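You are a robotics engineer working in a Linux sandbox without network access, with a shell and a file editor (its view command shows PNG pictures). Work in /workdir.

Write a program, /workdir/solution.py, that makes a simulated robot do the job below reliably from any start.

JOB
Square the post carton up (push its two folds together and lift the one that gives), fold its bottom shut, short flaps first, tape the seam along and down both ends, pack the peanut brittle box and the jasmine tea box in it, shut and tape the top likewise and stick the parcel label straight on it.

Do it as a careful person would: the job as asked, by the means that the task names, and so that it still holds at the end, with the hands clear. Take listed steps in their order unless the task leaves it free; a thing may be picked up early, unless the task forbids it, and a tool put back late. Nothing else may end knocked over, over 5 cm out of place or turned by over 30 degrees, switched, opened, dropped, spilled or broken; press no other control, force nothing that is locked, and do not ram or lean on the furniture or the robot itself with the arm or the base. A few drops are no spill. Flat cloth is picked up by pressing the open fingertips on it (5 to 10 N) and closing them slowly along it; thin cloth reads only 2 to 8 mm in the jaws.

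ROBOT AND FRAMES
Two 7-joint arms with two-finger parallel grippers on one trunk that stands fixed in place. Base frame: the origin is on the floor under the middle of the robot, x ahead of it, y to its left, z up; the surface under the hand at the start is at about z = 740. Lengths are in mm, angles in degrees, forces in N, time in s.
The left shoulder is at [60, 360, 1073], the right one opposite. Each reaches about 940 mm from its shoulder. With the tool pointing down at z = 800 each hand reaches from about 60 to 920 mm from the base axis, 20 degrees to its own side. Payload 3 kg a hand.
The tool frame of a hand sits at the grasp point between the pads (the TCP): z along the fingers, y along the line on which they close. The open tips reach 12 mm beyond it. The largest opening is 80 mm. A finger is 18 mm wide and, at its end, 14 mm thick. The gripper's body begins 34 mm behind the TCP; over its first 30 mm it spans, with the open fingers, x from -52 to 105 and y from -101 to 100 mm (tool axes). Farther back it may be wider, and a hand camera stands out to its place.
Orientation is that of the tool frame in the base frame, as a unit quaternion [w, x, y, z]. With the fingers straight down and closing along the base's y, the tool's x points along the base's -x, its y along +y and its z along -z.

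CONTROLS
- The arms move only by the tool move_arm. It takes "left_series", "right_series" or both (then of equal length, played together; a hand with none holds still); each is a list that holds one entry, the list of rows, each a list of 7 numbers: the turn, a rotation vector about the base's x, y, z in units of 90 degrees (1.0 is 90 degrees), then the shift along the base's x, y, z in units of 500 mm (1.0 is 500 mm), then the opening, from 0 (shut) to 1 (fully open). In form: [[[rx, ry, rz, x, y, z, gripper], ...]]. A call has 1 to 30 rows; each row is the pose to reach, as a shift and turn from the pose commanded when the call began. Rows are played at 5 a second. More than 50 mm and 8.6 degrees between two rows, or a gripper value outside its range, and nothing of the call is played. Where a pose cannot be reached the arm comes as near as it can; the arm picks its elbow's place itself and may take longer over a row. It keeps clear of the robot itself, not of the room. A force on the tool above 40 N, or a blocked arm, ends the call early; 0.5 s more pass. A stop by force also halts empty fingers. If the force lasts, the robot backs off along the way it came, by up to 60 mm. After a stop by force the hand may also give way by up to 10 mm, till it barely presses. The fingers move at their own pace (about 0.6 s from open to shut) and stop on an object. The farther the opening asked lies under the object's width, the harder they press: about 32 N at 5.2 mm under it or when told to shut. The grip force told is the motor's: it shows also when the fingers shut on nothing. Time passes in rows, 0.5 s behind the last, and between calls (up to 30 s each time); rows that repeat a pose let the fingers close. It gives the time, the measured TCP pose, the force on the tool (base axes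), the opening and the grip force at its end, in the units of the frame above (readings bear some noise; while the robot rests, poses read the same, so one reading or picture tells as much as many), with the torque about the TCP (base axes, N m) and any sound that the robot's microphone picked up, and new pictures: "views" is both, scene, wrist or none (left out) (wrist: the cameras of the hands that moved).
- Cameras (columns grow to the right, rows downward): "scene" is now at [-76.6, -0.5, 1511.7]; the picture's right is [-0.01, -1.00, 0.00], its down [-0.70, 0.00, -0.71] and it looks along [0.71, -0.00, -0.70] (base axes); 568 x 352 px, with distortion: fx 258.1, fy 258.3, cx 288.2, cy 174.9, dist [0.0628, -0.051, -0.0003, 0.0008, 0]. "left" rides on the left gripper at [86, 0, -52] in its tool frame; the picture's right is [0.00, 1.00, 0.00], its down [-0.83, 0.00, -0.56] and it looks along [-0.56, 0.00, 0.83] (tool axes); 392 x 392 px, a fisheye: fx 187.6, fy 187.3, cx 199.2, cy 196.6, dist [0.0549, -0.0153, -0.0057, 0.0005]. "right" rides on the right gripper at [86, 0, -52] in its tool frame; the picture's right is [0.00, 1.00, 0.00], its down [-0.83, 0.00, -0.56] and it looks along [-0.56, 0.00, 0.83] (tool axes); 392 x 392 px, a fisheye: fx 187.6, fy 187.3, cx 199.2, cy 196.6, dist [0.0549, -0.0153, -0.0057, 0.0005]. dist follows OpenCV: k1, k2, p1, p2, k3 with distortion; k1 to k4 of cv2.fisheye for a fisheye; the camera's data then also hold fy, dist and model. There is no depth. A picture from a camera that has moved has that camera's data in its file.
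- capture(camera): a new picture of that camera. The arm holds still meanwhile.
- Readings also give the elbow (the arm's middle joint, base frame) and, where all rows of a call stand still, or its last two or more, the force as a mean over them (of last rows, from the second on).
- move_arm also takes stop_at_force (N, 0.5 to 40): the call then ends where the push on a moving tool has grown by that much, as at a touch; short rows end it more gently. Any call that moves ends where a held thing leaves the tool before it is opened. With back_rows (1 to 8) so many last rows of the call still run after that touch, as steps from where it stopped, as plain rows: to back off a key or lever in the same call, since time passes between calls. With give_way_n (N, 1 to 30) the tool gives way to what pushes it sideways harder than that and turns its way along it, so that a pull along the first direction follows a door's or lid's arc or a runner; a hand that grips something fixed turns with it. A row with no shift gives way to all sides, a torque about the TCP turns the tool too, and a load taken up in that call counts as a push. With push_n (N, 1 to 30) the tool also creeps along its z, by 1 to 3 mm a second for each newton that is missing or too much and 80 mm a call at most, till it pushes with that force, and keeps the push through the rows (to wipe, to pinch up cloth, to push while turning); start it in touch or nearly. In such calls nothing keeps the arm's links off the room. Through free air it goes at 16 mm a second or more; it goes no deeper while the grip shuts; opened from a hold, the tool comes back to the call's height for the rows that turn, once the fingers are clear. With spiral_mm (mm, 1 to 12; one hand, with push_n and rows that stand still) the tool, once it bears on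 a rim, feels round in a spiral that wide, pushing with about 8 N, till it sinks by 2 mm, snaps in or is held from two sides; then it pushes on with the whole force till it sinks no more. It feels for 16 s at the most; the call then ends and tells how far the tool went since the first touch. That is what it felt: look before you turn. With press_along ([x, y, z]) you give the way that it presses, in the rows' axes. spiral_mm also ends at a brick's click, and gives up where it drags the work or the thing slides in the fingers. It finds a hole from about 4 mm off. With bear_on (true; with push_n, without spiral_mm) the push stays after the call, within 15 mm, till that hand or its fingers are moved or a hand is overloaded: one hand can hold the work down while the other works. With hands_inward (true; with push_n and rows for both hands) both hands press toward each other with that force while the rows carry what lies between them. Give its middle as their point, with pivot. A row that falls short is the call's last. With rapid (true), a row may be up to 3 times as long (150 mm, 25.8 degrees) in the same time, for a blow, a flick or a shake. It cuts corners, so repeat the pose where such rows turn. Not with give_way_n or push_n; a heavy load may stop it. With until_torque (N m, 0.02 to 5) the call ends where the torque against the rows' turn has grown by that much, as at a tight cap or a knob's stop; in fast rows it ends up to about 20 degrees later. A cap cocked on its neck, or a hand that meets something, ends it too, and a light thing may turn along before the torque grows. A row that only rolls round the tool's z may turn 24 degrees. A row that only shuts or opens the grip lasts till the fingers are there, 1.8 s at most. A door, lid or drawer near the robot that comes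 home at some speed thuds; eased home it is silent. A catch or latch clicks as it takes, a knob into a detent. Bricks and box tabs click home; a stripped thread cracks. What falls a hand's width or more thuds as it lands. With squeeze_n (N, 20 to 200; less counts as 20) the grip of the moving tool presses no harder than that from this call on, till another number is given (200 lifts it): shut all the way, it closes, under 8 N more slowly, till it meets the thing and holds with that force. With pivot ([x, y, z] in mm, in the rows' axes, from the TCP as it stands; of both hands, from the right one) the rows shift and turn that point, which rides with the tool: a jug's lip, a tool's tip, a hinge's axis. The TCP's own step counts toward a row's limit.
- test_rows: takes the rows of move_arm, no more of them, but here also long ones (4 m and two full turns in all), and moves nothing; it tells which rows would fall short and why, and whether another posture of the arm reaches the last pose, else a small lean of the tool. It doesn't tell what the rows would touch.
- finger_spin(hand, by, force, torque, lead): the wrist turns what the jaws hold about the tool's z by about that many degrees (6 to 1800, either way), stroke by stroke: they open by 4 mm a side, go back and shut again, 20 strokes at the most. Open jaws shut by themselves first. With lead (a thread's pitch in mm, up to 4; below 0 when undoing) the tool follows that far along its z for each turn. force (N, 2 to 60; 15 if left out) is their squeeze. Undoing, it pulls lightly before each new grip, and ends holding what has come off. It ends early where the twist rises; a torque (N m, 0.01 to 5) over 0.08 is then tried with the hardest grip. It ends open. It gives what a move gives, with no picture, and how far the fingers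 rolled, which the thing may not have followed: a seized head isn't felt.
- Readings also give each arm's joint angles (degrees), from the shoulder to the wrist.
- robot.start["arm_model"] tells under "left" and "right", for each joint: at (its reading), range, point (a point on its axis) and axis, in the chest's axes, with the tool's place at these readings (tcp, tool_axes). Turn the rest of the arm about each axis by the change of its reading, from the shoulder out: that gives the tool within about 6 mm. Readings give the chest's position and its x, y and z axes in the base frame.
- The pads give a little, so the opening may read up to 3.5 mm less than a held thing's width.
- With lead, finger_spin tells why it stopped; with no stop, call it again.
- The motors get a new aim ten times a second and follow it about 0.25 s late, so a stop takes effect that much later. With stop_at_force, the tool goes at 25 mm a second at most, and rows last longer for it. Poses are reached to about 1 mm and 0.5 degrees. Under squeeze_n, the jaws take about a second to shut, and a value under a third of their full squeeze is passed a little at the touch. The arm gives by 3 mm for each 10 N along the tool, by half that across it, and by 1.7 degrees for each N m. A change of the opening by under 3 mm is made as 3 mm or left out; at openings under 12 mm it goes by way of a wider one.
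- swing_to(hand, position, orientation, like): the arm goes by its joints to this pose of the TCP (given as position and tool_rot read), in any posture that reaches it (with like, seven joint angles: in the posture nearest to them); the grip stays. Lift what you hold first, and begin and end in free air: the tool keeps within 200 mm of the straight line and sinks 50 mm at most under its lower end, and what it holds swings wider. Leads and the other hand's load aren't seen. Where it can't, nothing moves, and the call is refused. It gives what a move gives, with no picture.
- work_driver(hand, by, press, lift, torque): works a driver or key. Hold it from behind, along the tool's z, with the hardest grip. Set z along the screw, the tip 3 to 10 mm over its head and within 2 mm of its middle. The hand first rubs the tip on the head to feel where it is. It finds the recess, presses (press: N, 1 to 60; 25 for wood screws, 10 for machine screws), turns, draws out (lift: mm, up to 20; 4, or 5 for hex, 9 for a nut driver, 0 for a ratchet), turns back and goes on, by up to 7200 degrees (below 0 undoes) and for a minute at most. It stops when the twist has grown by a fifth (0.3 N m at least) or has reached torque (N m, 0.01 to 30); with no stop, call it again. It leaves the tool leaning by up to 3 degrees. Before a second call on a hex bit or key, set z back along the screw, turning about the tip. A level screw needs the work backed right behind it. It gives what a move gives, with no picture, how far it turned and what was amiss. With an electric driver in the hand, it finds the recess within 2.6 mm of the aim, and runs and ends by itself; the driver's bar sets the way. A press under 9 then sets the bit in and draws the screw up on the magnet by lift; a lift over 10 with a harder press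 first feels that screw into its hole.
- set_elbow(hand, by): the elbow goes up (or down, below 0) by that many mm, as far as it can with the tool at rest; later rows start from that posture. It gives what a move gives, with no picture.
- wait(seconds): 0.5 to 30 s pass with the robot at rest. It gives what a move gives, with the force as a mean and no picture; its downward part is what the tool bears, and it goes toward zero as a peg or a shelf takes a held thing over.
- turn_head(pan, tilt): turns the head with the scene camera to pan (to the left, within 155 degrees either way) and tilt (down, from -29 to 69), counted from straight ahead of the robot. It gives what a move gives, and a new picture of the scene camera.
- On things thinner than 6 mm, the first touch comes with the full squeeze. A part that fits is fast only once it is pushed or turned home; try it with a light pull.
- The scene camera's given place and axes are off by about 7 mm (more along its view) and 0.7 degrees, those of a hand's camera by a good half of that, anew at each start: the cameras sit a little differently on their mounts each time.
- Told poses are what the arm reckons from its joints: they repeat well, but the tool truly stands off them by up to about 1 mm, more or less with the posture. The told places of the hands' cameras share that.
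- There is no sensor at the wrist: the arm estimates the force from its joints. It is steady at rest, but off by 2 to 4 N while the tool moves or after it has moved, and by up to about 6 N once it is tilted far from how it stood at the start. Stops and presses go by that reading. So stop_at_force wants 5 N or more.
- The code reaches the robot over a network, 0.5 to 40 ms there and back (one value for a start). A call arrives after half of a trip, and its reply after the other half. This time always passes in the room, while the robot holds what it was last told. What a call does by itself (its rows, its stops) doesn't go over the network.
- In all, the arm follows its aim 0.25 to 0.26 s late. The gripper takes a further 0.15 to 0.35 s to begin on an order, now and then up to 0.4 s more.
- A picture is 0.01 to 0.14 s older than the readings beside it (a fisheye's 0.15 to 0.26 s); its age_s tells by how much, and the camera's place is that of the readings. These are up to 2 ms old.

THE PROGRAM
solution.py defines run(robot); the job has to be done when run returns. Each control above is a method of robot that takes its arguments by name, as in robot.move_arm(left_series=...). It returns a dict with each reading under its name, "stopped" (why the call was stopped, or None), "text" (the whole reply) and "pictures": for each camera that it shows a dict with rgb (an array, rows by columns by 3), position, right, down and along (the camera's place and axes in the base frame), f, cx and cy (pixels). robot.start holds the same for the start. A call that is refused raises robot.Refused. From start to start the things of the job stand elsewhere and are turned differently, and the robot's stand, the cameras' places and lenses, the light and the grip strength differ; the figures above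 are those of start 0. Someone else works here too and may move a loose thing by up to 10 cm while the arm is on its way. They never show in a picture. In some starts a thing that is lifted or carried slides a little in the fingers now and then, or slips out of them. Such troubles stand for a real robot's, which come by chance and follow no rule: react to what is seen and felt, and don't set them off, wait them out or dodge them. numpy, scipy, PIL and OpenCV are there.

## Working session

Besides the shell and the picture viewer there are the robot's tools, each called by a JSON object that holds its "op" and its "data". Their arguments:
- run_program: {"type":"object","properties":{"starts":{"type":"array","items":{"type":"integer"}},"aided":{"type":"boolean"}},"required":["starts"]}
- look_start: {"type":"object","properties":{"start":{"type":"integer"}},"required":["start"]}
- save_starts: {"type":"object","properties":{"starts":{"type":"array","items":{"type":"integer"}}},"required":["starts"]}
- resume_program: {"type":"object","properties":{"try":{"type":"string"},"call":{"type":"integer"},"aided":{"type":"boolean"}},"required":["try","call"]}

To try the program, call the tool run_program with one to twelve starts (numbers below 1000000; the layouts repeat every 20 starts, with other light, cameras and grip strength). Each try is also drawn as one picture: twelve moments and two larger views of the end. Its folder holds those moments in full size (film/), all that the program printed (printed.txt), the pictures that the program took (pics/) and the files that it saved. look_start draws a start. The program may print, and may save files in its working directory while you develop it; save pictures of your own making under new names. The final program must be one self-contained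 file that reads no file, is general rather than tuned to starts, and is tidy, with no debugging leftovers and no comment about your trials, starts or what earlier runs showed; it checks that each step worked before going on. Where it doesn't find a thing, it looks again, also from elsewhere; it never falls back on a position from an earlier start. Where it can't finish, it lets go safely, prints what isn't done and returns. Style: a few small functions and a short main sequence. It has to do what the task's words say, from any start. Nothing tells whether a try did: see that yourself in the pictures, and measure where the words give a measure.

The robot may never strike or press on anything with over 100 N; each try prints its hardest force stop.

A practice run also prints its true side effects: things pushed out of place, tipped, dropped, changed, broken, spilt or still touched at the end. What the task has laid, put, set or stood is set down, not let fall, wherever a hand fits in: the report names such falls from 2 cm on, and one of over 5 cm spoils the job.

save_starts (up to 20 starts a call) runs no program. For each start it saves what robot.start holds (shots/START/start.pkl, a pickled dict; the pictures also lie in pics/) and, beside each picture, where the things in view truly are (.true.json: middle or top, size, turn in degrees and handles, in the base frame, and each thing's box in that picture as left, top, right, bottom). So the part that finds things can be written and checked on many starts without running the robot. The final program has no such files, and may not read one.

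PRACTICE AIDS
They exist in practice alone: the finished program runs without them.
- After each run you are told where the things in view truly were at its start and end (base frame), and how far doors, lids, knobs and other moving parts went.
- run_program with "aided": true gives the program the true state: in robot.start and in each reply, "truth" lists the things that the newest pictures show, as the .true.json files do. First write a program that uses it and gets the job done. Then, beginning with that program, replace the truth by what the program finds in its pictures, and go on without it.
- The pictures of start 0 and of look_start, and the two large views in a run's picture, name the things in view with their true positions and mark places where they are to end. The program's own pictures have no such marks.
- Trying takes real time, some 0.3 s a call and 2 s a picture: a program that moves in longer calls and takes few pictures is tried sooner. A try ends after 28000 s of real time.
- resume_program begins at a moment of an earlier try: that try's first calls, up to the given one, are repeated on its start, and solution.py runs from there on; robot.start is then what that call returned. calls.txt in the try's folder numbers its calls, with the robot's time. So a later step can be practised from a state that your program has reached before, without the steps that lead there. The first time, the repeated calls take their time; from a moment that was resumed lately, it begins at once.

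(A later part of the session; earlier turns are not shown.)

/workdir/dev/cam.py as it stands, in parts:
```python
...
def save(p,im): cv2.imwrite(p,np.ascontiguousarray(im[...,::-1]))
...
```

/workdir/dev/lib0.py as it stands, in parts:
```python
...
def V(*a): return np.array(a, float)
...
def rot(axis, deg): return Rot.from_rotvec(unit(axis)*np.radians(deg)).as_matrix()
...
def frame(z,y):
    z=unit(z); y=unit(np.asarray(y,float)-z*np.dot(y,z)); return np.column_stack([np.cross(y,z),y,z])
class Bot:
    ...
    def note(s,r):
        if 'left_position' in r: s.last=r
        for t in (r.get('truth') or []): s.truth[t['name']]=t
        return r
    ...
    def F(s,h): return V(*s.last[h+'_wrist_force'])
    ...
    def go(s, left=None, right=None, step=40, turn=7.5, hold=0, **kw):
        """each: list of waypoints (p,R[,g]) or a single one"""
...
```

```bash
cd /workdir; ls; ls dev runs; cat dev/lib0.py; cat dev/t1.py
```

```text
dev
pics
runs
shots
solution.py
start0
dev:
cam.py
kin.py
lib0.py
mont.py
t1.py

runs:
002_start4
003_start4
004_start4
005_start19
006_start19
007_start19
008_start19
009_start19
010_start19
011_start19
012_start19
013_start19
import numpy as np, cv2, json
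from scipy.spatial.transform import Rotation as Rot, Slerp
np.set_printoptions(precision=1, suppress=True, linewidth=160)
def V(*a): return np.array(a, float)
def unit(v): v=np.asarray(v,float); return v/np.linalg.norm(v)
def rot(axis, deg): return Rot.from_rotvec(unit(axis)*np.radians(deg)).as_matrix()
def q2R(q): return Rot.from_quat([q[1],q[2],q[3],q[0]]).as_matrix()
def R2q(R): q=Rot.from_matrix(R).as_quat(); return [float(q[3]),float(q[0]),float(q[1]),float(q[2])]
X,Y,Z=np.eye(3)
DOWN=np.diag([-1.,1,-1])
def frame(z,y):
    z=unit(z); y=unit(np.asarray(y,float)-z*np.dot(y,z)); return np.column_stack([np.cross(y,z),y,z])
class Bot:
    def __init__(s, robot):
        s.r=robot; s.last=robot.start; s.cmd={}; s.g={}; s.truth={}
        for h in('left','right'):
            s.sync(h); s.g[h]=min(1,s.last[h+'_grip_width']/80)
            if s.last[h+'_gripper_force']>5: s.g[h]=0
        s.note(s.last)
    def note(s,r):
        if 'left_position' in r: s.last=r
        for t in (r.get('truth') or []): s.truth[t['name']]=t
        return r
    def pos(s,h): return V(*s.last[h+'_position'])
    def R(s,h): return q2R(s.last[h+'_tool_rot'])
    def F(s,h): return V(*s.last[h+'_wrist_force'])
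    def sync(s,h): s.cmd[h]=(s.pos(h),s.R(h))
    def play(s, paths, views='none', **kw):
        """paths: hand -> list of (p,R,g), dense"""
        n=max(len(p) for p in paths.values())
        paths={h:list(p)+[p[-1]]*(n-len(p)) for h,p in paths.items()}
        for i in range(0,n,30):
            a={}
            for h,P in paths.items():
                p0,R0=s.cmd[h]
                a[h+'_series']=[[[*map(float,Rot.from_matrix(R@R0.T).as_rotvec()/(np.pi/2)),*map(float,(p-p0)/500),float(g)] for p,R,g in P[i:i+30]]]
            r=s.note(s.r.move_arm(views=views if i+30>=n else 'none',**a,**kw))
            for h,P in paths.items():
                p,R,g=P[min(n,i+30)-1]; s.cmd[h]=(p,R); s.g[h]=g
            if r['stopped']:
                s.sync('left'); s.sync('right'); print('STOP',r['stopped'][:90]); break
        return r
    def go(s, left=None, right=None, step=40, turn=7.5, hold=0, **kw):
        """each: list of waypoints (p,R[,g]) or a single one"""
        T={h:(w if isinstance(w,list) else [w]) for h,w in(('left',left),('right',right)) if w is not None}
        m=max(len(w) for w in T.values())
        cur={h:(*s.cmd[h],s.g[h]) for h in T}; out={h:[] for h in T}
        for k in range(m):
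            nxt={}
            for h,w in T.items():
                e=w[min(k,len(w)-1)]; e=tuple(e)+(None,)*(3-len(e))
                nxt[h]=tuple(c if x is None else x for x,c in zip(e,cur[h]))
            n=1
            for h in T:
                n=max(n,int(np.ceil(np.linalg.norm(nxt[h][0]-cur[h][0])/step)),int(np.ceil(np.degrees(Rot.from_matrix(nxt[h][1]@cur[h][1].T).magnitude())/turn)))
            for h in T:
                rv=Rot.from_matrix(nxt[h][1]@cur[h][1].T).as_rotvec()
                for i in range(1,n+1):
                    t=i/n; out[h].append((cur[h][0]+(nxt[h][0]-cur[h][0])*t,Rot.from_rotvec(rv*t).as_matrix()@cur[h][1],nxt[h][2]))
            cur=nxt
        for h in T: out[h]+=[out[h][-1]]*hold
        return s.play(out,**kw)
    def cap(s,c): return s.note(s.r.capture(camera=c))['pictures'][c]
    def show(s,tag=''):
        L=s.last
        print(tag,'t',L['time_s'],*[f"| {h[0]} {s.pos(h)} err {np.linalg.norm(s.pos(h)-s.cmd[h][0]):.1f} F {s.F(h)} w {L[h+'_grip_width']}" for h in('left','right')])
CAM_P=V(86,0,-52); CAM_A=unit([-.5624,0,.8269])
def look_pose(target, along, dist, y):
    """tool pose whose camera looks at target along `along`, with tool y ~ y"""
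    C=frame(along,y); R=C@frame(CAM_A,Y).T
    return np.asarray(target)-unit(along)*dist-R@CAM_P, R
def tr(b,tag=''):
    r=b.note(b.r.capture(camera='scene')); T={t['name']:t for t in r['truth']}
    o=[]
    for n,t in sorted(T.items()):
        if 'now' in t: o.append(''.join(w[0] for w in n.split()[2:])+':%g'%t['now'])
        elif n in('post carton','red tape gun'): o.append('%s %s y%g t%g'%(n.split()[-1],[int(x) for x in t['centre']],t['yaw'],t['tilt']))
    print(tag,'t=%.1f'%b.last['time_s'],' '.join(o)); return T
def ang(b):
    r=b.note(b.r.capture(camera='scene')); T={t['name']:t for t in r['truth']}
    return [T[n]['now'] for n in ('post carton left wall','post carton right wall','post carton back wall') if n in T][:1], T.get('post carton',{}).get('tilt')
def gunR(s,al):
    u=s*np.cos(np.radians(al))+Z*np.sin(np.radians(al)); w=np.cross(Z,s); return np.column_stack([u,np.cross(w,u),w])
G2T=np.column_stack([-X,Y,-Z])
GRIP=V(-42,-17,0); ROLLER=V(141.5,-50.5,0)
def gunpose(roller,s,al):
    G=gunR(s,al); return roller+G@(GRIP-ROLLER),G@G2T
def gun(b):
    r=b.note(b.r.capture(camera='right')); t=[t for t in r['truth'] if 'gun' in t['name']]
    if not t: return None
    t=t[0]; R=b.R('right'); p=b.pos('right'); return R.T@(V(*t['centre'])-p), R.T@(V(*t['handles'][0])-p)
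def sd(x): return np.sin(np.radians(x))
def cd(x): return np.cos(np.radians(x))
def square(b):
    g=b.truth['post carton']; c=V(*g['centre']); c[2]=740
    a=np.radians(g['yaw']+90); fw=V(np.cos(a),np.sin(a),0); lt=np.cross(Z,fw); e=-lt
    RL=frame(-Z,fw); RR=frame(-Z,fw)
    pl=c+lt*(110+15)+Z*14; pr=c-lt*(260+16)+Z*15
    b.go(left=(pl+Z*70,RL,0),right=(pr+Z*70,RR,0))
    b.go(left=(pl+Z*10,RL),right=(pr+Z*10,RR),step=20)
    b.go(left=(pl,RL),right=(pr,RR),step=4,hold=1)
    b.go(right=(pr+lt*40,RR),step=3,stop_at_force=7); b.show()
    p0=b.cmd['right'][0]; q0=b.cmd['left'][0]
    d=12
    off=lambda f: max(0,43-51*cd(f)/sd(f)+3.5/sd(f))
    arc=lambda f: p0+e*(off(f)-150*(1-cd(f))+3.5*sd(f))+Z*(150*sd(f)-8*min(1,f/20))
    dd=lambda x: np.interp(x,[0,8,20,40],[d,d,3,1])
    b.go(right=(p0+lt*d+Z*12,RR),left=(q0-lt*d,RL),step=3,hold=2); print(b.F('left'),b.F('right'),b.pos('left')-b.pos('right'))
    for xs in([6,8,10,13,16,20,25,30,35,40],np.linspace(44,80,10)):
        b.go(right=[(arc(x)+lt*dd(x),RR) for x in xs],left=[(q0-lt*dd(x),RL) for x in xs],hold=1); print(xs[-1],b.F('left'),b.F('right'),ang(b))
    b.go(right=[(arc(80)+e*(150*(cd(f)-cd(80)))+Z*150*(sd(f)-sd(80)),RR) for f in np.linspace(75,30,10)]); 
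    b.go(right=[(b.cmd['right'][0]+e*25,RR),(b.cmd['right'][0]+e*25+Z*80,RR)]); tr(b,'rel')
    o=q0+e*9; o[2]=743
    t=15;w=70; zt=-sd(t)*e-cd(t)*Z; n=cd(t)*e-sd(t)*Z; RV=frame(zt,lt)
    def vee(f,o,press=0):
        C=o+e*(220+150*cd(f)+3.5*sd(f)-max(0,18*(np.tan(np.radians(f-90))-np.tan(np.radians(t))))*-1*(f>90))+Z*(150*sd(f)+3.5-press)
        return C-e*w/cd(t)-12*zt+n*w/2,RV
    b.go(right=(vee(32,o+e*(off(80)+20))[0]+Z*80,RV,w/80))
    b.go(right=vee(32,o+e*(off(80)+20)),step=10); tr(b,'down')
    b.go(right=vee(32,o),step=10); tr(b,'in')
    b.go(right=[vee(f,o+e*off(f),np.interp(f,[60,86],[0,4])) for f in np.linspace(36,86,14)],hold=1); b.show(); tr(b,'86')
    b.go(left=[(q0+lt*5+Z*20,RL),(q0+lt*10+Z*70,RL),(q0+lt*150+Z*150,RL)],step=20); b.show(); tr(b,'free')
    o=o+e*off(86)
    for top in(120,130,138):
        b.go(right=[vee(f,o,np.interp(f,[95,115],[4,0])) for f in np.linspace(90,top,12)],hold=1); b.show(); tr(b,top)
        b.go(right=[vee(f,o) for f in np.linspace(top,95,8)]+[vee(90,o+e*25,-10)],hold=1); tr(b,'rel')
        if top<138:
            f=ang(b)[0][0]; f=min(f,180-f) if 0 else f
            b.go(right=vee(90,o+e*25,4),step=5)
            b.go(right=vee(90,o,4),step=5)
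def run(robot):
    b=Bot(robot); square(b)
```

```bash
cd /workdir; cat dev/cam.py dev/mont.py dev/kin.py; cat shots/19/pics/000_scene.true.json | head -c 6000; nproc; free -g
```

```text
import numpy as np, cv2, json
def load(path):
    path=path.replace('.png',''); d=json.load(open(path+'.json')); d={k:(np.array(v) if isinstance(v,list) else v) for k,v in d.items()}
    d['rgb']=cv2.imread(path+'.png')[...,::-1].copy(); return d
def project(c,P):
    P=np.asarray(P,float)-c['position']; x,y,z=P@c['right'],P@c['down'],P@c['along']; k=c['dist']
    if c['model']=='fisheye':
        r=np.hypot(x,y)+1e-9; t=np.arctan2(r,z); t2=t*t; s=t*(1+t2*(k[0]+t2*(k[1]+t2*(k[2]+t2*k[3]))))/r; u,v=x*s,y*s
    else:
        x,y=x/z,y/z; r2=x*x+y*y; s=1+r2*(k[0]+r2*(k[1]+r2*k[4])); u=x*s+2*k[2]*x*y+k[3]*(r2+2*x*x); v=y*s+k[2]*(r2+2*y*y)+2*k[3]*x*y
    return np.stack([u*c['f']+c['cx'],v*c['fy']+c['cy']],-1)
def ray(c,uv):
    uv=np.asarray(uv,float).reshape(-1,1,2); K=np.array([[c['f'],0,c['cx']],[0,c['fy'],c['cy']],[0,0,1]])
    n=(cv2.fisheye.undistortPoints(uv,K,np.array(c['dist'],float)) if c['model']=='fisheye' else cv2.undistortPoints(uv,K,np.array(c['dist'],float))).reshape(-1,2)
    d=n[:,:1]*c['right']+n[:,1:]*c['down']+c['along']; return d/np.linalg.norm(d,axis=1,keepdims=True)
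def rectify(c,o,a,b,ar,br,res=1.0,grid=0):
    """plane o + a*A + b*B; a -> columns, b -> rows upward"""
    A=np.arange(ar[0],ar[1],res); B=np.arange(br[1],br[0],-res)
    P=o+A[None,:,None]*a+B[:,None,None]*b; uv=project(c,P).astype(np.float32)
    im=cv2.remap(c['rgb'],uv[...,0],uv[...,1],cv2.INTER_CUBIC)
    if grid:
        ov=im.copy()
        for g in range(int(np.ceil(ar[0]/grid))*grid,int(ar[1]),grid):
            x=int(round((g-ar[0])/res)); cv2.line(ov,(x,0),(x,im.shape[0]),(0,255,255),1)
        for g in range(int(np.ceil(br[0]/grid))*grid,int(br[1]),grid):
            y=int(round((br[1]-g)/res)); cv2.line(ov,(0,y),(im.shape[1],y),(0,255,255),1)
        im=cv2.addWeighted(im,.75,ov,.25,0)
        for g in range(int(np.ceil(ar[0]/grid))*grid,int(ar[1]),grid): cv2.putText(im,str(g),(int((g-ar[0])/res),12),0,.35,(255,255,0))
        for g in range(int(np.ceil(br[0]/grid))*grid,int(br[1]),grid): cv2.putText(im,str(g),(0,int((br[1]-g)/res)),0,.35,(255,255,0))
    return im
def save(p,im): cv2.imwrite(p,np.ascontiguousarray(im[...,::-1]))
def gam(im,g=.6): return (255*(im/255.)**g).astype(np.uint8)
import sys
from PIL import Image
# mont.py out cols scale rot files...
out,cols,sc,rot=sys.argv[1],int(sys.argv[2]),float(sys.argv[3]),int(sys.argv[4]); fs=sys.argv[5:]
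ims=[Image.open(f).convert('RGB') for f in fs]
ims=[(i.rotate(rot) if i.width==i.height else i) for i in ims]
ims=[i.resize((int(i.width*sc),int(i.height*sc)),Image.LANCZOS) for i in ims]
w=max(i.width for i in ims);h=max(i.height for i in ims)
M=Image.new('RGB',(w*cols,h*((len(ims)+cols-1)//cols)))
for k,i in enumerate(ims): M.paste(i,((k%cols)*w,(k//cols)*h))
M.save(out)
import numpy as np, pickle
from scipy.spatial.transform import Rotation as Rot
def _rot(a,t):
    K=np.array([[0,-a[2],a[1]],[a[2],0,-a[0]],[-a[1],a[0],0]]); return np.eye(3)+np.sin(t)*K+(1-np.cos(t))*K@K
class Arm:
    def __init__(s,start,h):
        m=start['arm_model'][h]; A=np.array(start['chest axes']).T; c=np.array(start['chest position'])
        s.at=np.array(m['at']); s.lim=np.array(m['range']); s.pt=np.array(m['point'])@A.T+c; s.ax=np.array(m['axis'])@A.T
        s.ax/=np.linalg.norm(s.ax,axis=1,keepdims=True); s.tcp=A@np.array(m['tcp'])+c; s.R0=Rot.from_matrix(A@np.array(m['tool_axes']).T).as_matrix()
    def fk(s,q):
        R=np.eye(3); t=np.zeros(3); P=[];Ax=[]
        for i in range(7):
            p=R@s.pt[i]+t; a=R@s.ax[i]; P.append(p); Ax.append(a)
            M=_rot(a,np.radians(q[i]-s.at[i])); R=M@R; t=M@(t-p)+p
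        return R@s.tcp+t,R@s.R0,np.array(P),np.array(Ax)
    def ik(s,p,R,q,n=60,gain=.3):
        q=np.array(q,float); mid=s.lim.mean(1); half=(s.lim[:,1]-s.lim[:,0])/2
        for k in range(n):
            pp,RR,P,A=s.fk(q); e=np.r_[(p-pp)/300,Rot.from_matrix(R@RR.T).as_rotvec()]
            J=np.vstack([np.cross(A,pp-P).T/300,A.T])
            Jp=J.T@np.linalg.inv(J@J.T+1e-3*np.eye(6)); z=-gain*((q-mid)/half)**7*(k<n-8)
            dq=Jp@e+(np.eye(7)-Jp@J)@z; dq*=min(1,.3/(np.abs(dq).max()+1e-12))
            q=np.clip(q+np.degrees(dq),s.lim[:,0],s.lim[:,1])
        pp,RR,P,A=s.fk(q)
        return q,np.linalg.norm(p-pp)+np.degrees(Rot.from_matrix(R@RR.T).magnitude())*3
    def margin(s,q): return min((q-s.lim[:,0]).min(),(s.lim[:,1]-q).min())
def arms(st=19):
    d=pickle.load(open(f'/workdir/shots/{st}/start.pkl','rb')); return {h:Arm(d,h) for h in('left','right')}
{"time_s": 0.0, "things": [{"name": "post carton", "centre": [642.0, -225.0, 742.0], "size": [220.0, 101.0, 4.0], "yaw": -90.0, "tilt": 0, "foot_top_z": [740.0, 743.0]}, {"name": "peanut brittle box", "centre": [614.0, 32.0, 758.0], "size": [110.0, 52.0, 36.0], "yaw": -96.0, "tilt": 0, "foot_top_z": [740.0, 776.0], "box": [270, 172, 301, 191]}, {"name": "post carton inside", "top": [597.0, -225.0, 818.0], "size": [208.0, 138.0], "yaw": -90.0}, {"name": "jasmine tea box", "centre": [525.0, 179.0, 760.0], "size": [80.0, 50.0, 40.0], "yaw": 162.0, "tilt": 0, "foot_top_z": [740.0, 780.0], "box": [231, 186, 255, 213]}, {"name": "parcel label", "centre": [717.0, 30.0, 815.0], "size": [76.0, 114.0, 0.0], "yaw": -90.0, "tilt": 0, "foot_top_z": [814.0, 816.0], "box": [276, 143, 297, 163]}, {"name": "post carton back bottom flap", "centre": [553.0, -375.0, 751.0], "handles": [[524.0, -410.0, 751.0]], "moves": "turns",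 "axis": [0.0, -1.0, 0.0], "pivot": [591.0, -375.0, 751.0], "now": 0.0, "shut_open": [90.0, 0.0], "box": [367, 189, 433, 207]}, {"name": "label feeder", "centre": [743.0, 30.0, 777.0], "size": [120.0, 118.0, 75.0], "yaw": -90.0, "tilt": 0, "foot_top_z": [740.0, 815.0], "box": [271, 138, 303, 171]}, {"name": "post carton front bottom flap", "centre": [553.0, -225.0, 742.0], "handles": [[523.0, -189.0, 742.0]], "moves": "turns", "axis": [0.0, 1.0, 0.0], "pivot": [591.0, -225.0, 742.0], "now": 0.0, "shut_open": [90.0, 0.0], "box": [326, 190, 388, 207]}, {"name": "post carton left bottom flap", "centre": [557.0, -190.0, 748.0], "handles": [[527.0, -214.0, 749.0]], "moves": "turns", "axis": [0.0, -1.0, 0.03], "pivot": [595.0, -190.0, 748.0], "now": 0.0, "shut_open": [90.0, 0.0], "box": [326, 188, 368, 205]}, {"name": "post carton back wall", "centre": [642.0, -375.0, 751.0], "moves": "turns", "axis": [-1.0, 0.0, 0.0], "pivot": [642.0, -485.0, 749.0], "now": 178.0, "shut_open": [90.0, 0.0], "box": [361, 169, 427, 190]}, {"name": "post carton left wall", "centre": [642.0, -190.0, 748.0], "moves": "turns", "axis": [-1.0, 0.0, 0.0], "pivot": [642.0, -265.0, 749.0], "now": 2.0, "shut_open": [90.0, 0.0], "box": [323, 170, 366, 189]}, {"name": "post carton back top flap", "centre": [731.0, -375.0, 751.0], "handles": [[761.0, -375.0, 751.0]], "moves": "turns", "axis": [0.0, 1.0, 0.0], "pivot": [693.0, -375.0, 751.0], "now": 0.0, "shut_open": [90.0, 0.0], "box": [359, 156, 417, 170]}, {"name": "post carton front top flap", "centre": [731.0, -225.0, 742.0], "handles": [[761.0, -225.0, 742.0]], "moves": "turns", "axis": [0.0, -1.0, 0.0], "pivot": [693.0, -225.0, 742.0], "now": 0.0, "shut_open": [90.0, 0.0]}, {"name": "post carton left top flap", "centre": [727.0, -190.0, 748.0], "handles":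 [[757.0, -190.0, 748.0]], "moves": "turns", "axis": [0.0, 1.0, -0.03], "pivot": [689.0, -190.0, 748.0], "now": 0.0, "shut_open": [90.0, 0.0], "box": [323, 157, 361, 171]}, {"name": "red tape gun", "centre": [651.0, -636.0, 769.0], "size": [307.0, 125.0, 58.0], "yaw": 10.0, "tilt": 0, "foot_top_z": [740.0, 798.0], "handles": [[562.0, -669.0, 769.0]], "box": [444, 160, 500, 209]}]}2
               total        used        free      shared  buff/cache   available
Mem:               3           0           3           0           0           3
Swap:              0           0           0
```

View /workdir/runs/013_start19/film.png

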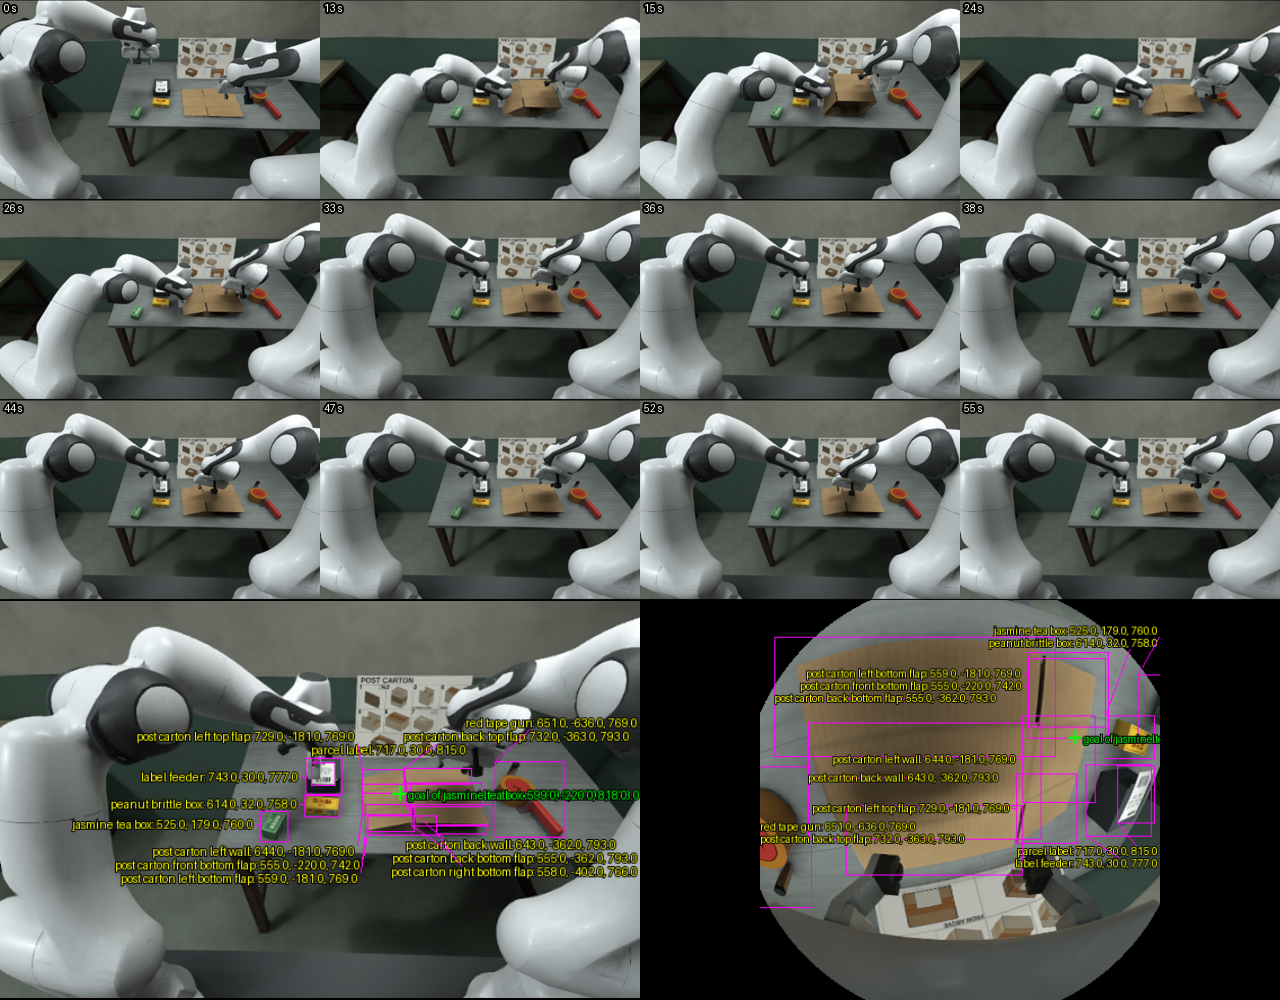

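```bash
cd /workdir; cat runs/013_start19/printed.txt; cat runs/013_start19/calls.txt | cut -c1-200; ls runs/013_start19 runs/013_start19/*/
```

```text
STOP stopped in row 8 (right hand): the force on the tool changed by as much as was asked; the 
 t 7.7 | l [642.8 -97.6 753.6] err 0.0 F [-0.8  1.1 -1.9] w 0.0 | r [ 641.8 -485.   754.6] err 0.0 F [ 0.7 -2.9  1.4] w 0.0
[-1.2 22.5  3.2] [  1.3 -24.5   1.1] [  4.7 386.4 -14.7]
40 [ 1.2  6.  -1.2] [ 0.3 -8.5  3.3] ([36.5], 0)
80.0 [-0.7 15.8 10. ] [  0.5 -13.5   1.5] ([64.9], 1)
rel t=18.9 carton [644, -220, 742] y-90 t0 bbf:0 btf:0 bw:161.4 fbf:0.1 ftf:0 lbf:0 ltf:0 lw:18.6 rbf:-0 gun [651, -636, 769] y10 t0
down t=24.1 carton [644, -220, 742] y-90 t0 bbf:0 btf:0 bw:161.4 fbf:0.1 ftf:0 lbf:0 ltf:0 lw:18.6 rbf:-0 gun [651, -636, 769] y10 t0
in t=25.8 carton [644, -220, 742] y-90 t0 bbf:0 btf:0 bw:161.4 fbf:0.1 ftf:0 lbf:0 ltf:0 lw:18.6 rbf:-0 gun [651, -636, 769] y10 t0
 t 29.4 | l [642.8 -99.  753.5] err 0.4 F [ 0.8  0.2 -1. ] w 0.0 | r [ 642.9 -348.4  895. ] err 0.6 F [ 1.7 -1.9 -0.6] w 70.3
86 t=29.4 carton [644, -220, 742] y-90 t0 bbf:0 btf:0 bw:161.4 fbf:0.1 ftf:0 lbf:0 ltf:0 lw:18.6 rbf:-0 gun [651, -636, 769] y10 t0
 t 32.7 | l [643.   51.5 903.8] err 0.9 F [-0.3  1.2 -2.5] w 0.0 | r [ 642.9 -348.6  894.9] err 0.7 F [ 1.5 -1.9 -0.7] w 70.3
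free t=32.7 carton [644, -220, 742] y-90 t0 bbf:0 btf:0 bw:161.4 fbf:0.1 ftf:0 lbf:0 ltf:0 lw:18.6 rbf:-0 gun [651, -636, 769] y10 t0
 t 35.8 | l [642.8  51.8 903.5] err 0.6 F [ 0.   0.4 -2.5] w 0.0 | r [ 642.6 -267.6  879.5] err 0.6 F [ 1.7 -0.8 -0.9] w 70.3
120 t=35.8 carton [644, -220, 742] y-90 t0 bbf:0 btf:0 bw:161.4 fbf:0.1 ftf:0 lbf:0 ltf:0 lw:18.6 rbf:-0
rel t=38.3 carton [644, -220, 742] y-90 t0 bbf:0 btf:0 bw:161.4 fbf:0.1 ftf:0 lbf:0 ltf:0 lw:18.6 rbf:-0 gun [651, -636, 769] y10 t0
 t 44.0 | l [642.8  52.  903.5] err 0.4 F [ 1.1  1.2 -1.8] w 0.0 | r [ 643.2 -250.9  864.4] err 0.7 F [1.4 0.  0. ] w 70.3
130 t=44.0 carton [644, -220, 742] y-90 t0 bbf:0 btf:0 bw:161.4 fbf:0.1 ftf:0 lbf:0 ltf:0 lw:18.6 rbf:-0
rel t=46.7 carton [644, -220, 742] y-90 t0 bbf:0 btf:0 bw:161.4 fbf:0.1 ftf:0 lbf:0 ltf:0 lw:18.6 rbf:-0 gun [651, -636, 769] y10 t0
 t 52.4 | l [642.8  51.8 903.6] err 0.6 F [ 1.2  1.5 -2.4] w 0.0 | r [ 642.9 -240.3  849.7] err 0.4 F [ 0.5 -2.3  1.1] w 70.3
138 t=52.4 carton [644, -220, 742] y-90 t0 bbf:0 btf:0 bw:161.4 fbf:0.1 ftf:0 lbf:0 ltf:0 lw:18.6 rbf:-0
rel t=55.1 carton [644, -220, 742] y-90 t0 bbf:0 btf:0 bw:161.4 fbf:0.1 ftf:0 lbf:0 ltf:0 lw:18.6 rbf:-0 gun [651, -636, 769] y10 t0
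1 3.1 s move_arm
2 4.2 s move_arm
3 5.5 s move_arm
4 7.7 s move_arm
5 9.8 s move_arm
6 12.5 s move_arm
7 12.5 s capture
8 15.3 s move_arm
9 15.3 s capture
10 17.8 s move_arm
11 18.9 s move_arm
12 18.9 s capture
13 22.0 s move_arm
14 24.1 s move_arm
15 24.1 s capture
16 25.8 s move_arm
17 25.8 s capture
18 29.4 s move_arm
19 29.4 s capture
20 32.7 s move_arm
21 32.7 s capture
22 35.8 s move_arm
23 35.8 s capture
24 38.3 s move_arm
25 38.3 s capture
26 38.3 s capture
27 39.4 s move_arm
28 40.9 s move_arm
29 44.0 s move_arm
30 44.0 s capture
31 46.7 s move_arm
32 46.7 s capture
33 46.7 s capture
34 47.8 s move_arm
35 49.3 s move_arm
36 52.4 s move_arm
37 52.4 s capture
38 55.1 s move_arm
39 55.1 s capture
runs/013_start19:
calls.txt
film
film.png
pics
printed.txt
solution.py

runs/013_start19/film/:
00_0s.png
01_13s.png
02_15s.png
03_24s.png
04_26s.png
05_33s.png
06_36s.png
07_38s.png
08_44s.png
09_47s.png
10_52s.png
11_55s.png

runs/013_start19/pics/:
000_left.json
000_left.png
000_right.json
000_right.png
000_scene.json
000_scene.png
009_scene.json
009_scene.png
011_scene.json
011_scene.png
014_scene.json
014_scene.png
018_scene.json
018_scene.png
020_scene.json
020_scene.png
022_scene.json
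022_scene.png
024_scene.json
024_scene.png
026_scene.json
026_scene.png
028_scene.json
028_scene.png
029_scene.json
029_scene.png
034_scene.json
034_scene.png
036_scene.json
036_scene.png
037_scene.json
037_scene.png
042_scene.json
042_scene.png
044_scene.json
044_scene.png
```

```bash
cd /workdir/dev; cat > t2.py <<'EOF'
def sd(x): return np.sin(np.radians(x))
def cd(x): return np.cos(np.radians(x))
def at(pw,R,pt,g=None): return (pw-R@V(*pt),R,g)
def st(b,tag=''):
    r=b.note(b.r.capture(camera='scene')); T={t['name']:t for t in r['truth']}
    c=T.get('post carton',{}); w=[round(T[n]['now'] if 'back' not in n else 180-T[n]['now'],1) for n in ('post carton left wall','post carton right wall','post carton back wall') if n in T][:1]
    fl=' '.join(''.join(x[0] for x in n.split()[2:])+':%g'%t['now'] for n,t in sorted(T.items()) if 'flap' in n and abs(t['now'])>1.5)
    print(tag,'t%.0f'%b.last['time_s'],'phi',w,c.get('centre'),c.get('yaw'),c.get('tilt'),fl,'FL',b.F('left'),'FR',b.F('right')); return T
def square(b):
    g=b.truth['post carton']; c=V(*g['centre']); c[2]=740
    a=np.radians(g['yaw']+90); fw=V(np.cos(a),np.sin(a),0); lt=np.cross(Z,fw); e=-lt
    R0=frame(-Z,fw)
    pl=c+lt*(110+15)+Z*14; pr=c-lt*(260+16)+Z*15
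    b.go(left=(pl+Z*70,R0,0),right=(pr+Z*70,R0,0))
    b.go(left=(pl+Z*10,R0),right=(pr+Z*10,R0),step=20)
    b.go(left=(pl,R0),right=(pr,R0),step=4,hold=1)
    b.go(right=(pr+lt*40,R0),step=3,stop_at_force=7)
    p0=b.cmd['right'][0]; q0=b.cmd['left'][0]
    A0=q0+e*9; A0[2]=743.5
    def both(f,sh,d,tau,lam=0,down=0):
        A=A0+e*sh; s=np.interp(tau,[0,28],[0,9])
        RL=rot(fw,-tau)@R0; RR=rot(fw,-lam)@R0
        L=A+e*(s*cd(f)-3.5*sd(f)+d)+Z*(s*sd(f)-1.5)
        C=A+e*(220+150*cd(f)+3.5*sd(f)-d)+Z*(150*sd(f)-down)
        return at(L,RL,(-9,0,12)),at(C,RR,(9,0,np.interp(f,[0,20],[12,2])))
    d=12
    b.go(right=(p0+lt*d+Z*12,R0),left=(q0-lt*d,R0),step=3,hold=2)
    dd=lambda x: np.interp(x,[0,8,20,40],[d,d,3,0])
    def sweep(fs,sh,tau=lambda f:0,lam=lambda f:0,down=lambda f:0,left=True):
        P=[both(f,sh(f),dd(f),tau(f),lam(f),down(f)) for f in fs]
        b.go(left=[p[0] for p in P] if left else None,right=[p[1] for p in P],hold=1)
    sh=lambda f: 150*(1-cd(min(f,78)))
    tau=lambda f: np.interp(f,[40,70],[0,28])
    sweep([6,8,10,13,16,20,25,30,35,40],sh); st(b,40)
    sweep(np.linspace(43,76,12),sh,tau); st(b,76)
    p,R=b.cmd['left']; b.go(left=[(p+lt*10,R),(p+lt*40+Z*10,R),(p+lt*60+Z*200,R0)],step=10); st(b,'free')
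    sh=lambda f: 150*(1-cd(76))
    lam=lambda f: np.interp(f,[76,100],[0,24])
    for f0,f1 in((78,90),(92,105),(107,120)):
        sweep(np.linspace(f0,f1,6),sh,lam=lam,down=lambda f:np.interp(f,[76,90],[0,3]),left=False); st(b,f1)
    sweep(np.linspace(115,70,10),sh,lam=lam,left=False); st(b,'back')
def run(robot):
    b=Bot(robot); square(b)
EOF
cat lib0.py t2.py > ../solution.py
```

```text
(no output)
```

{"op": "run_program", "data": {"starts": [19], "aided": true}}

```text
start 19: the program ran to its end; ended at 30 s after 19 calls; force stops 0; side effects: none; picture: runs/014_start19/film.png
truly, at the start (base frame, mm): post carton middle [642.0, -225.0, 742.0], turned -90.0 degrees; peanut brittle box middle [614.0, 32.0, 758.0], turned -96.0 degrees; post carton inside top [597.0, -225.0, 818.0], turned -90.0 degrees; jasmine tea box middle [525.0, 179.0, 760.0], turned 162.0 degrees; parcel label middle [717.0, 30.0, 815.0], turned -90.0 degrees; post carton back bottom flap middle [553.0, -375.0, 751.0], turned to 0.0 degrees (shut 90.0, open 0.0); label feeder middle [743.0, 30.0, 777.0], turned -90.0 degrees; post carton front bottom flap middle [553.0, -225.0, 742.0], turned to 0.0 degrees (shut 90.0, open 0.0); post carton left bottom flap middle [557.0, -190.0, 748.0], turned to 0.0 degrees (shut 90.0, open 0.0); post carton back wall middle [642.0, -375.0, 751.0], turned to 178.0 degrees (shut 90.0, open 0.0); post carton left wall middle [642.0, -190.0, 748.0], turned to 2.0 degrees (shut 90.0, open 0.0); post carton back top flap middle [731.0, -375.0, 751.0], turned to 0.0 degrees (shut 90.0, open 0.0); post carton front top flap middle [731.0, -225.0, 742.0], turned to 0.0 degrees (shut 90.0, open 0.0); post carton left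 top flap middle [727.0, -190.0, 748.0], turned to 0.0 degrees (shut 90.0, open 0.0); red tape gun middle [651.0, -636.0, 769.0], turned 10.0 degrees
truly, at the end (base frame, mm): post carton middle [638.0, -243.0, 742.0], turned -88.0 degrees; peanut brittle box middle [614.0, 32.0, 758.0], turned -96.0 degrees; post carton inside top [594.0, -244.0, 819.0], turned -88.0 degrees; jasmine tea box middle [525.0, 179.0, 760.0], turned 162.0 degrees; parcel label middle [717.0, 30.0, 815.0], turned -90.0 degrees; post carton back wall middle [642.0, -381.0, 804.0], turned to 157.3 degrees (shut 90.0, open 0.0); post carton right bottom flap middle [559.0, -425.0, 771.0], turned to 0.6 degrees (shut 90.0, open 0.0); post carton back bottom flap middle [554.0, -383.0, 804.0], turned to 0.2 degrees (shut 90.0, open 0.0); red tape gun middle [651.0, -636.0, 769.0], turned 10.0 degrees; post carton back top flap middle [731.0, -378.0, 804.0], turned to 0.0 degrees (shut 90.0, open 0.0); post carton left wall middle [637.0, -201.0, 775.0], turned to 22.7 degrees (shut 90.0, open 0.0); post carton left top flap middle [722.0, -199.0, 774.0], turned to 0.2 degrees (shut 90.0, open 0.0); post carton left bottom flap middle [552.0, -204.0, 774.0], turned to 0.2 degrees (shut 90.0, open 0.0); post carton front top flap middle [727.0, -240.0, 742.0], turned to -0.1 degrees (shut 90.0, open 0.0); post carton front bottom flap middle [550.0, -245.0, 742.0], turned to -0.1 degrees (shut 90.0, open 0.0); label feeder middle [743.0, 30.0, 777.0], turned -90.0 degrees
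truly, parts that move: post carton back bottom flap turns from 90 (shut) to 0 (open) degrees: 0 at the start, 0 to 0.2 on the way, 0.2 at the end; post carton front bottom flap turns from 90 (shut) to 0 (open) degrees: 0 at the start, -0.1 to 0 on the way, -0.1 at the end; post carton left bottom flap turns from 90 (shut) to 0 (open) degrees: 0 at the start, 0 to 0.2 on the way, 0.2 at the end; post carton back wall turns from 90 (shut) to 0 (open) degrees: 178 at the start, 106.7 to 178 on the way, 157.3 at the end; post carton left wall turns from 90 (shut) to 0 (open) degrees: 2 at the start, 2 to 73.3 on the way, 22.7 at the end; post carton back top flap turns from 90 (shut) to 0 (open) degrees: 0 at the start, 0 to 0 on the way, 0 at the end; post carton front top flap turns from 90 (shut) to 0 (open) degrees: 0 at the start, -0.1 to 0 on the way, -0.1 at the end; post carton left top flap turns from 90 (shut) to 0 (open) degrees: 0 at the start, 0 to 0.2 on the way, 0.2 at the end
STOP stopped in row 8 (right hand): the force on the tool changed by as much as was asked; the 
40 t12 phi [34.5] [643.0, -249.0, 742.0] -90.0 0  FL [ 1.7  3.9 -0.4] FR [ 0.7 -4.9  0.7]
76 t16 phi [73.3] [645.0, -325.0, 746.0] -90.0 2  FL [ 0.9 10.4 -3.2] FR [ 0.1 -7.3 12.4]
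free t21 phi [22.7] [638.0, -243.0, 742.0] -88.0 0  FL [ 3.6 -0.9 -1.7] FR [ 0.7 -1.8  1.4]
90 t23 phi [22.7] [638.0, -243.0, 742.0] -88.0 0  FL [ 3. -2. -3.] FR [ 1.  -0.5  2.1]
105 t25 phi [22.7] [638.0, -243.0, 742.0] -88.0 0  FL [ 2.8 -1.2 -2.1] FR [ 1.  -2.9  0.8]
120 t27 phi [22.7] [638.0, -243.0, 742.0] -88.0 0  FL [ 2.7 -1.2 -2.2] FR [ 0.7 -0.6  0.7]
back t30 phi [22.7] [638.0, -243.0, 742.0] -88.0 0  FL [ 1.5 -1.8 -1.8] FR [ 1.4 -0.9 -0.3]
```

```bash
cd /workdir; ls runs/014_start19/pics/*.png; cat runs/014_start19/calls.txt | head -12; cat > dev/crop.py <<'EOF'
import sys
from PIL import Image
# crop.py out cols scale x0 y0 x1 y1 files...
out,cols,sc=sys.argv[1],int(sys.argv[2]),float(sys.argv[3]); box=tuple(map(int,sys.argv[4:8])); fs=sys.argv[8:]
ims=[Image.open(f).convert('RGB').crop(box) for f in fs]
ims=[i.resize((int(i.width*sc),int(i.height*sc)),Image.LANCZOS) for i in ims]
w,h=ims[0].size
M=Image.new('RGB',(w*cols,h*((len(ims)+cols-1)//cols)))
for k,i in enumerate(ims): M.paste(i,((k%cols)*w,(k//cols)*h))
M.save(out)
EOF
python3 dev/crop.py pics/a.png 2 3 270 70 490 230 $(ls runs/014_start19/pics/*scene.png | sed -n 2,3p)
```

```text
runs/014_start19/pics/000_left.png
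runs/014_start19/pics/000_right.png
runs/014_start19/pics/000_scene.png
runs/014_start19/pics/009_scene.png
runs/014_start19/pics/011_scene.png
runs/014_start19/pics/014_scene.png
runs/014_start19/pics/016_scene.png
runs/014_start19/pics/018_scene.png
runs/014_start19/pics/020_scene.png
runs/014_start19/pics/022_scene.png
1 3.1 s move_arm
2 4.2 s move_arm
3 5.5 s move_arm
4 7.7 s move_arm
5 9.8 s move_arm
6 12.5 s move_arm
7 12.5 s capture
8 15.7 s move_arm
9 15.7 s capture
10 21.2 s move_arm
11 21.2 s capture
12 23.1 s move_arm
```

View /workdir/pics/a.png

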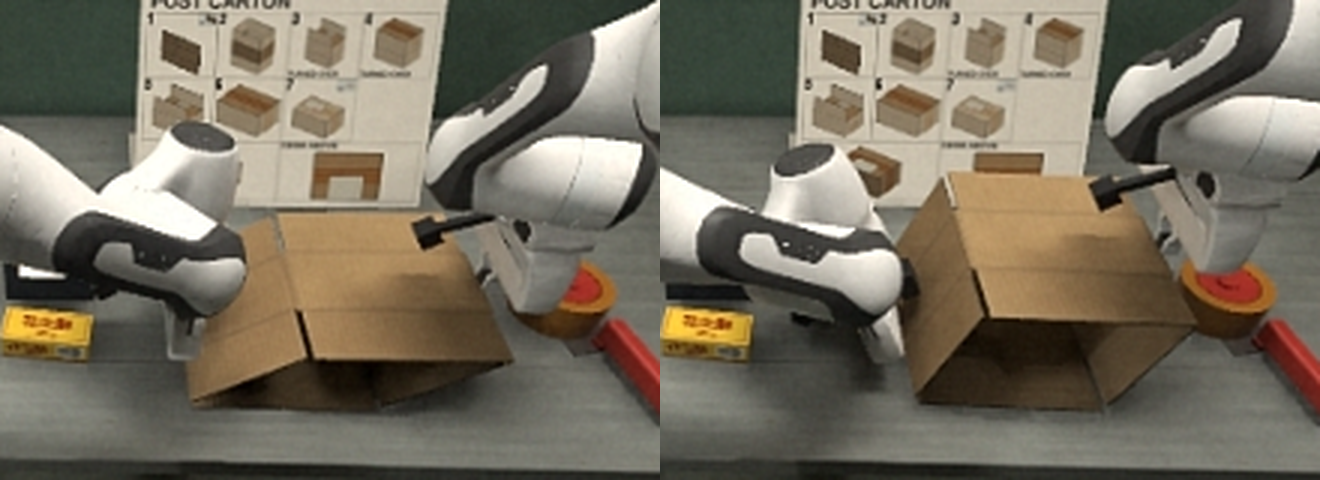

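```bash
cd /workdir/dev; python3 - <<'EOF'
s=open('t2.py').read()
open('lib1.py','w').write(s[:s.index('def square')])
EOF
cat > t3.py <<'EOF'
def run(robot):
    b=Bot(robot); e=-Y
    st(b,'0')
    b.note(robot.wait(seconds=25)); st(b,'w')
    p,R=b.cmd['right']
    b.go(right=(p+Z*5,R),step=2,hold=2); st(b,'up5')
    b.go(right=(p+Z*10,R),step=2,hold=2); st(b,'up10')
    p=p+Z*2
    for f0,f1 in((72,60),(58,45),(43,30),(28,10)):
        b.go(right=[(p+e*150*(cd(f)-cd(73))+Z*150*(sd(f)-sd(73)),R) for f in np.linspace(f0,f1,6)],hold=2); st(b,f1)
    b.note(robot.wait(seconds=25)); st(b,'w')
EOF
cat lib0.py lib1.py t3.py > ../solution.py
```

```text
(no output)
```

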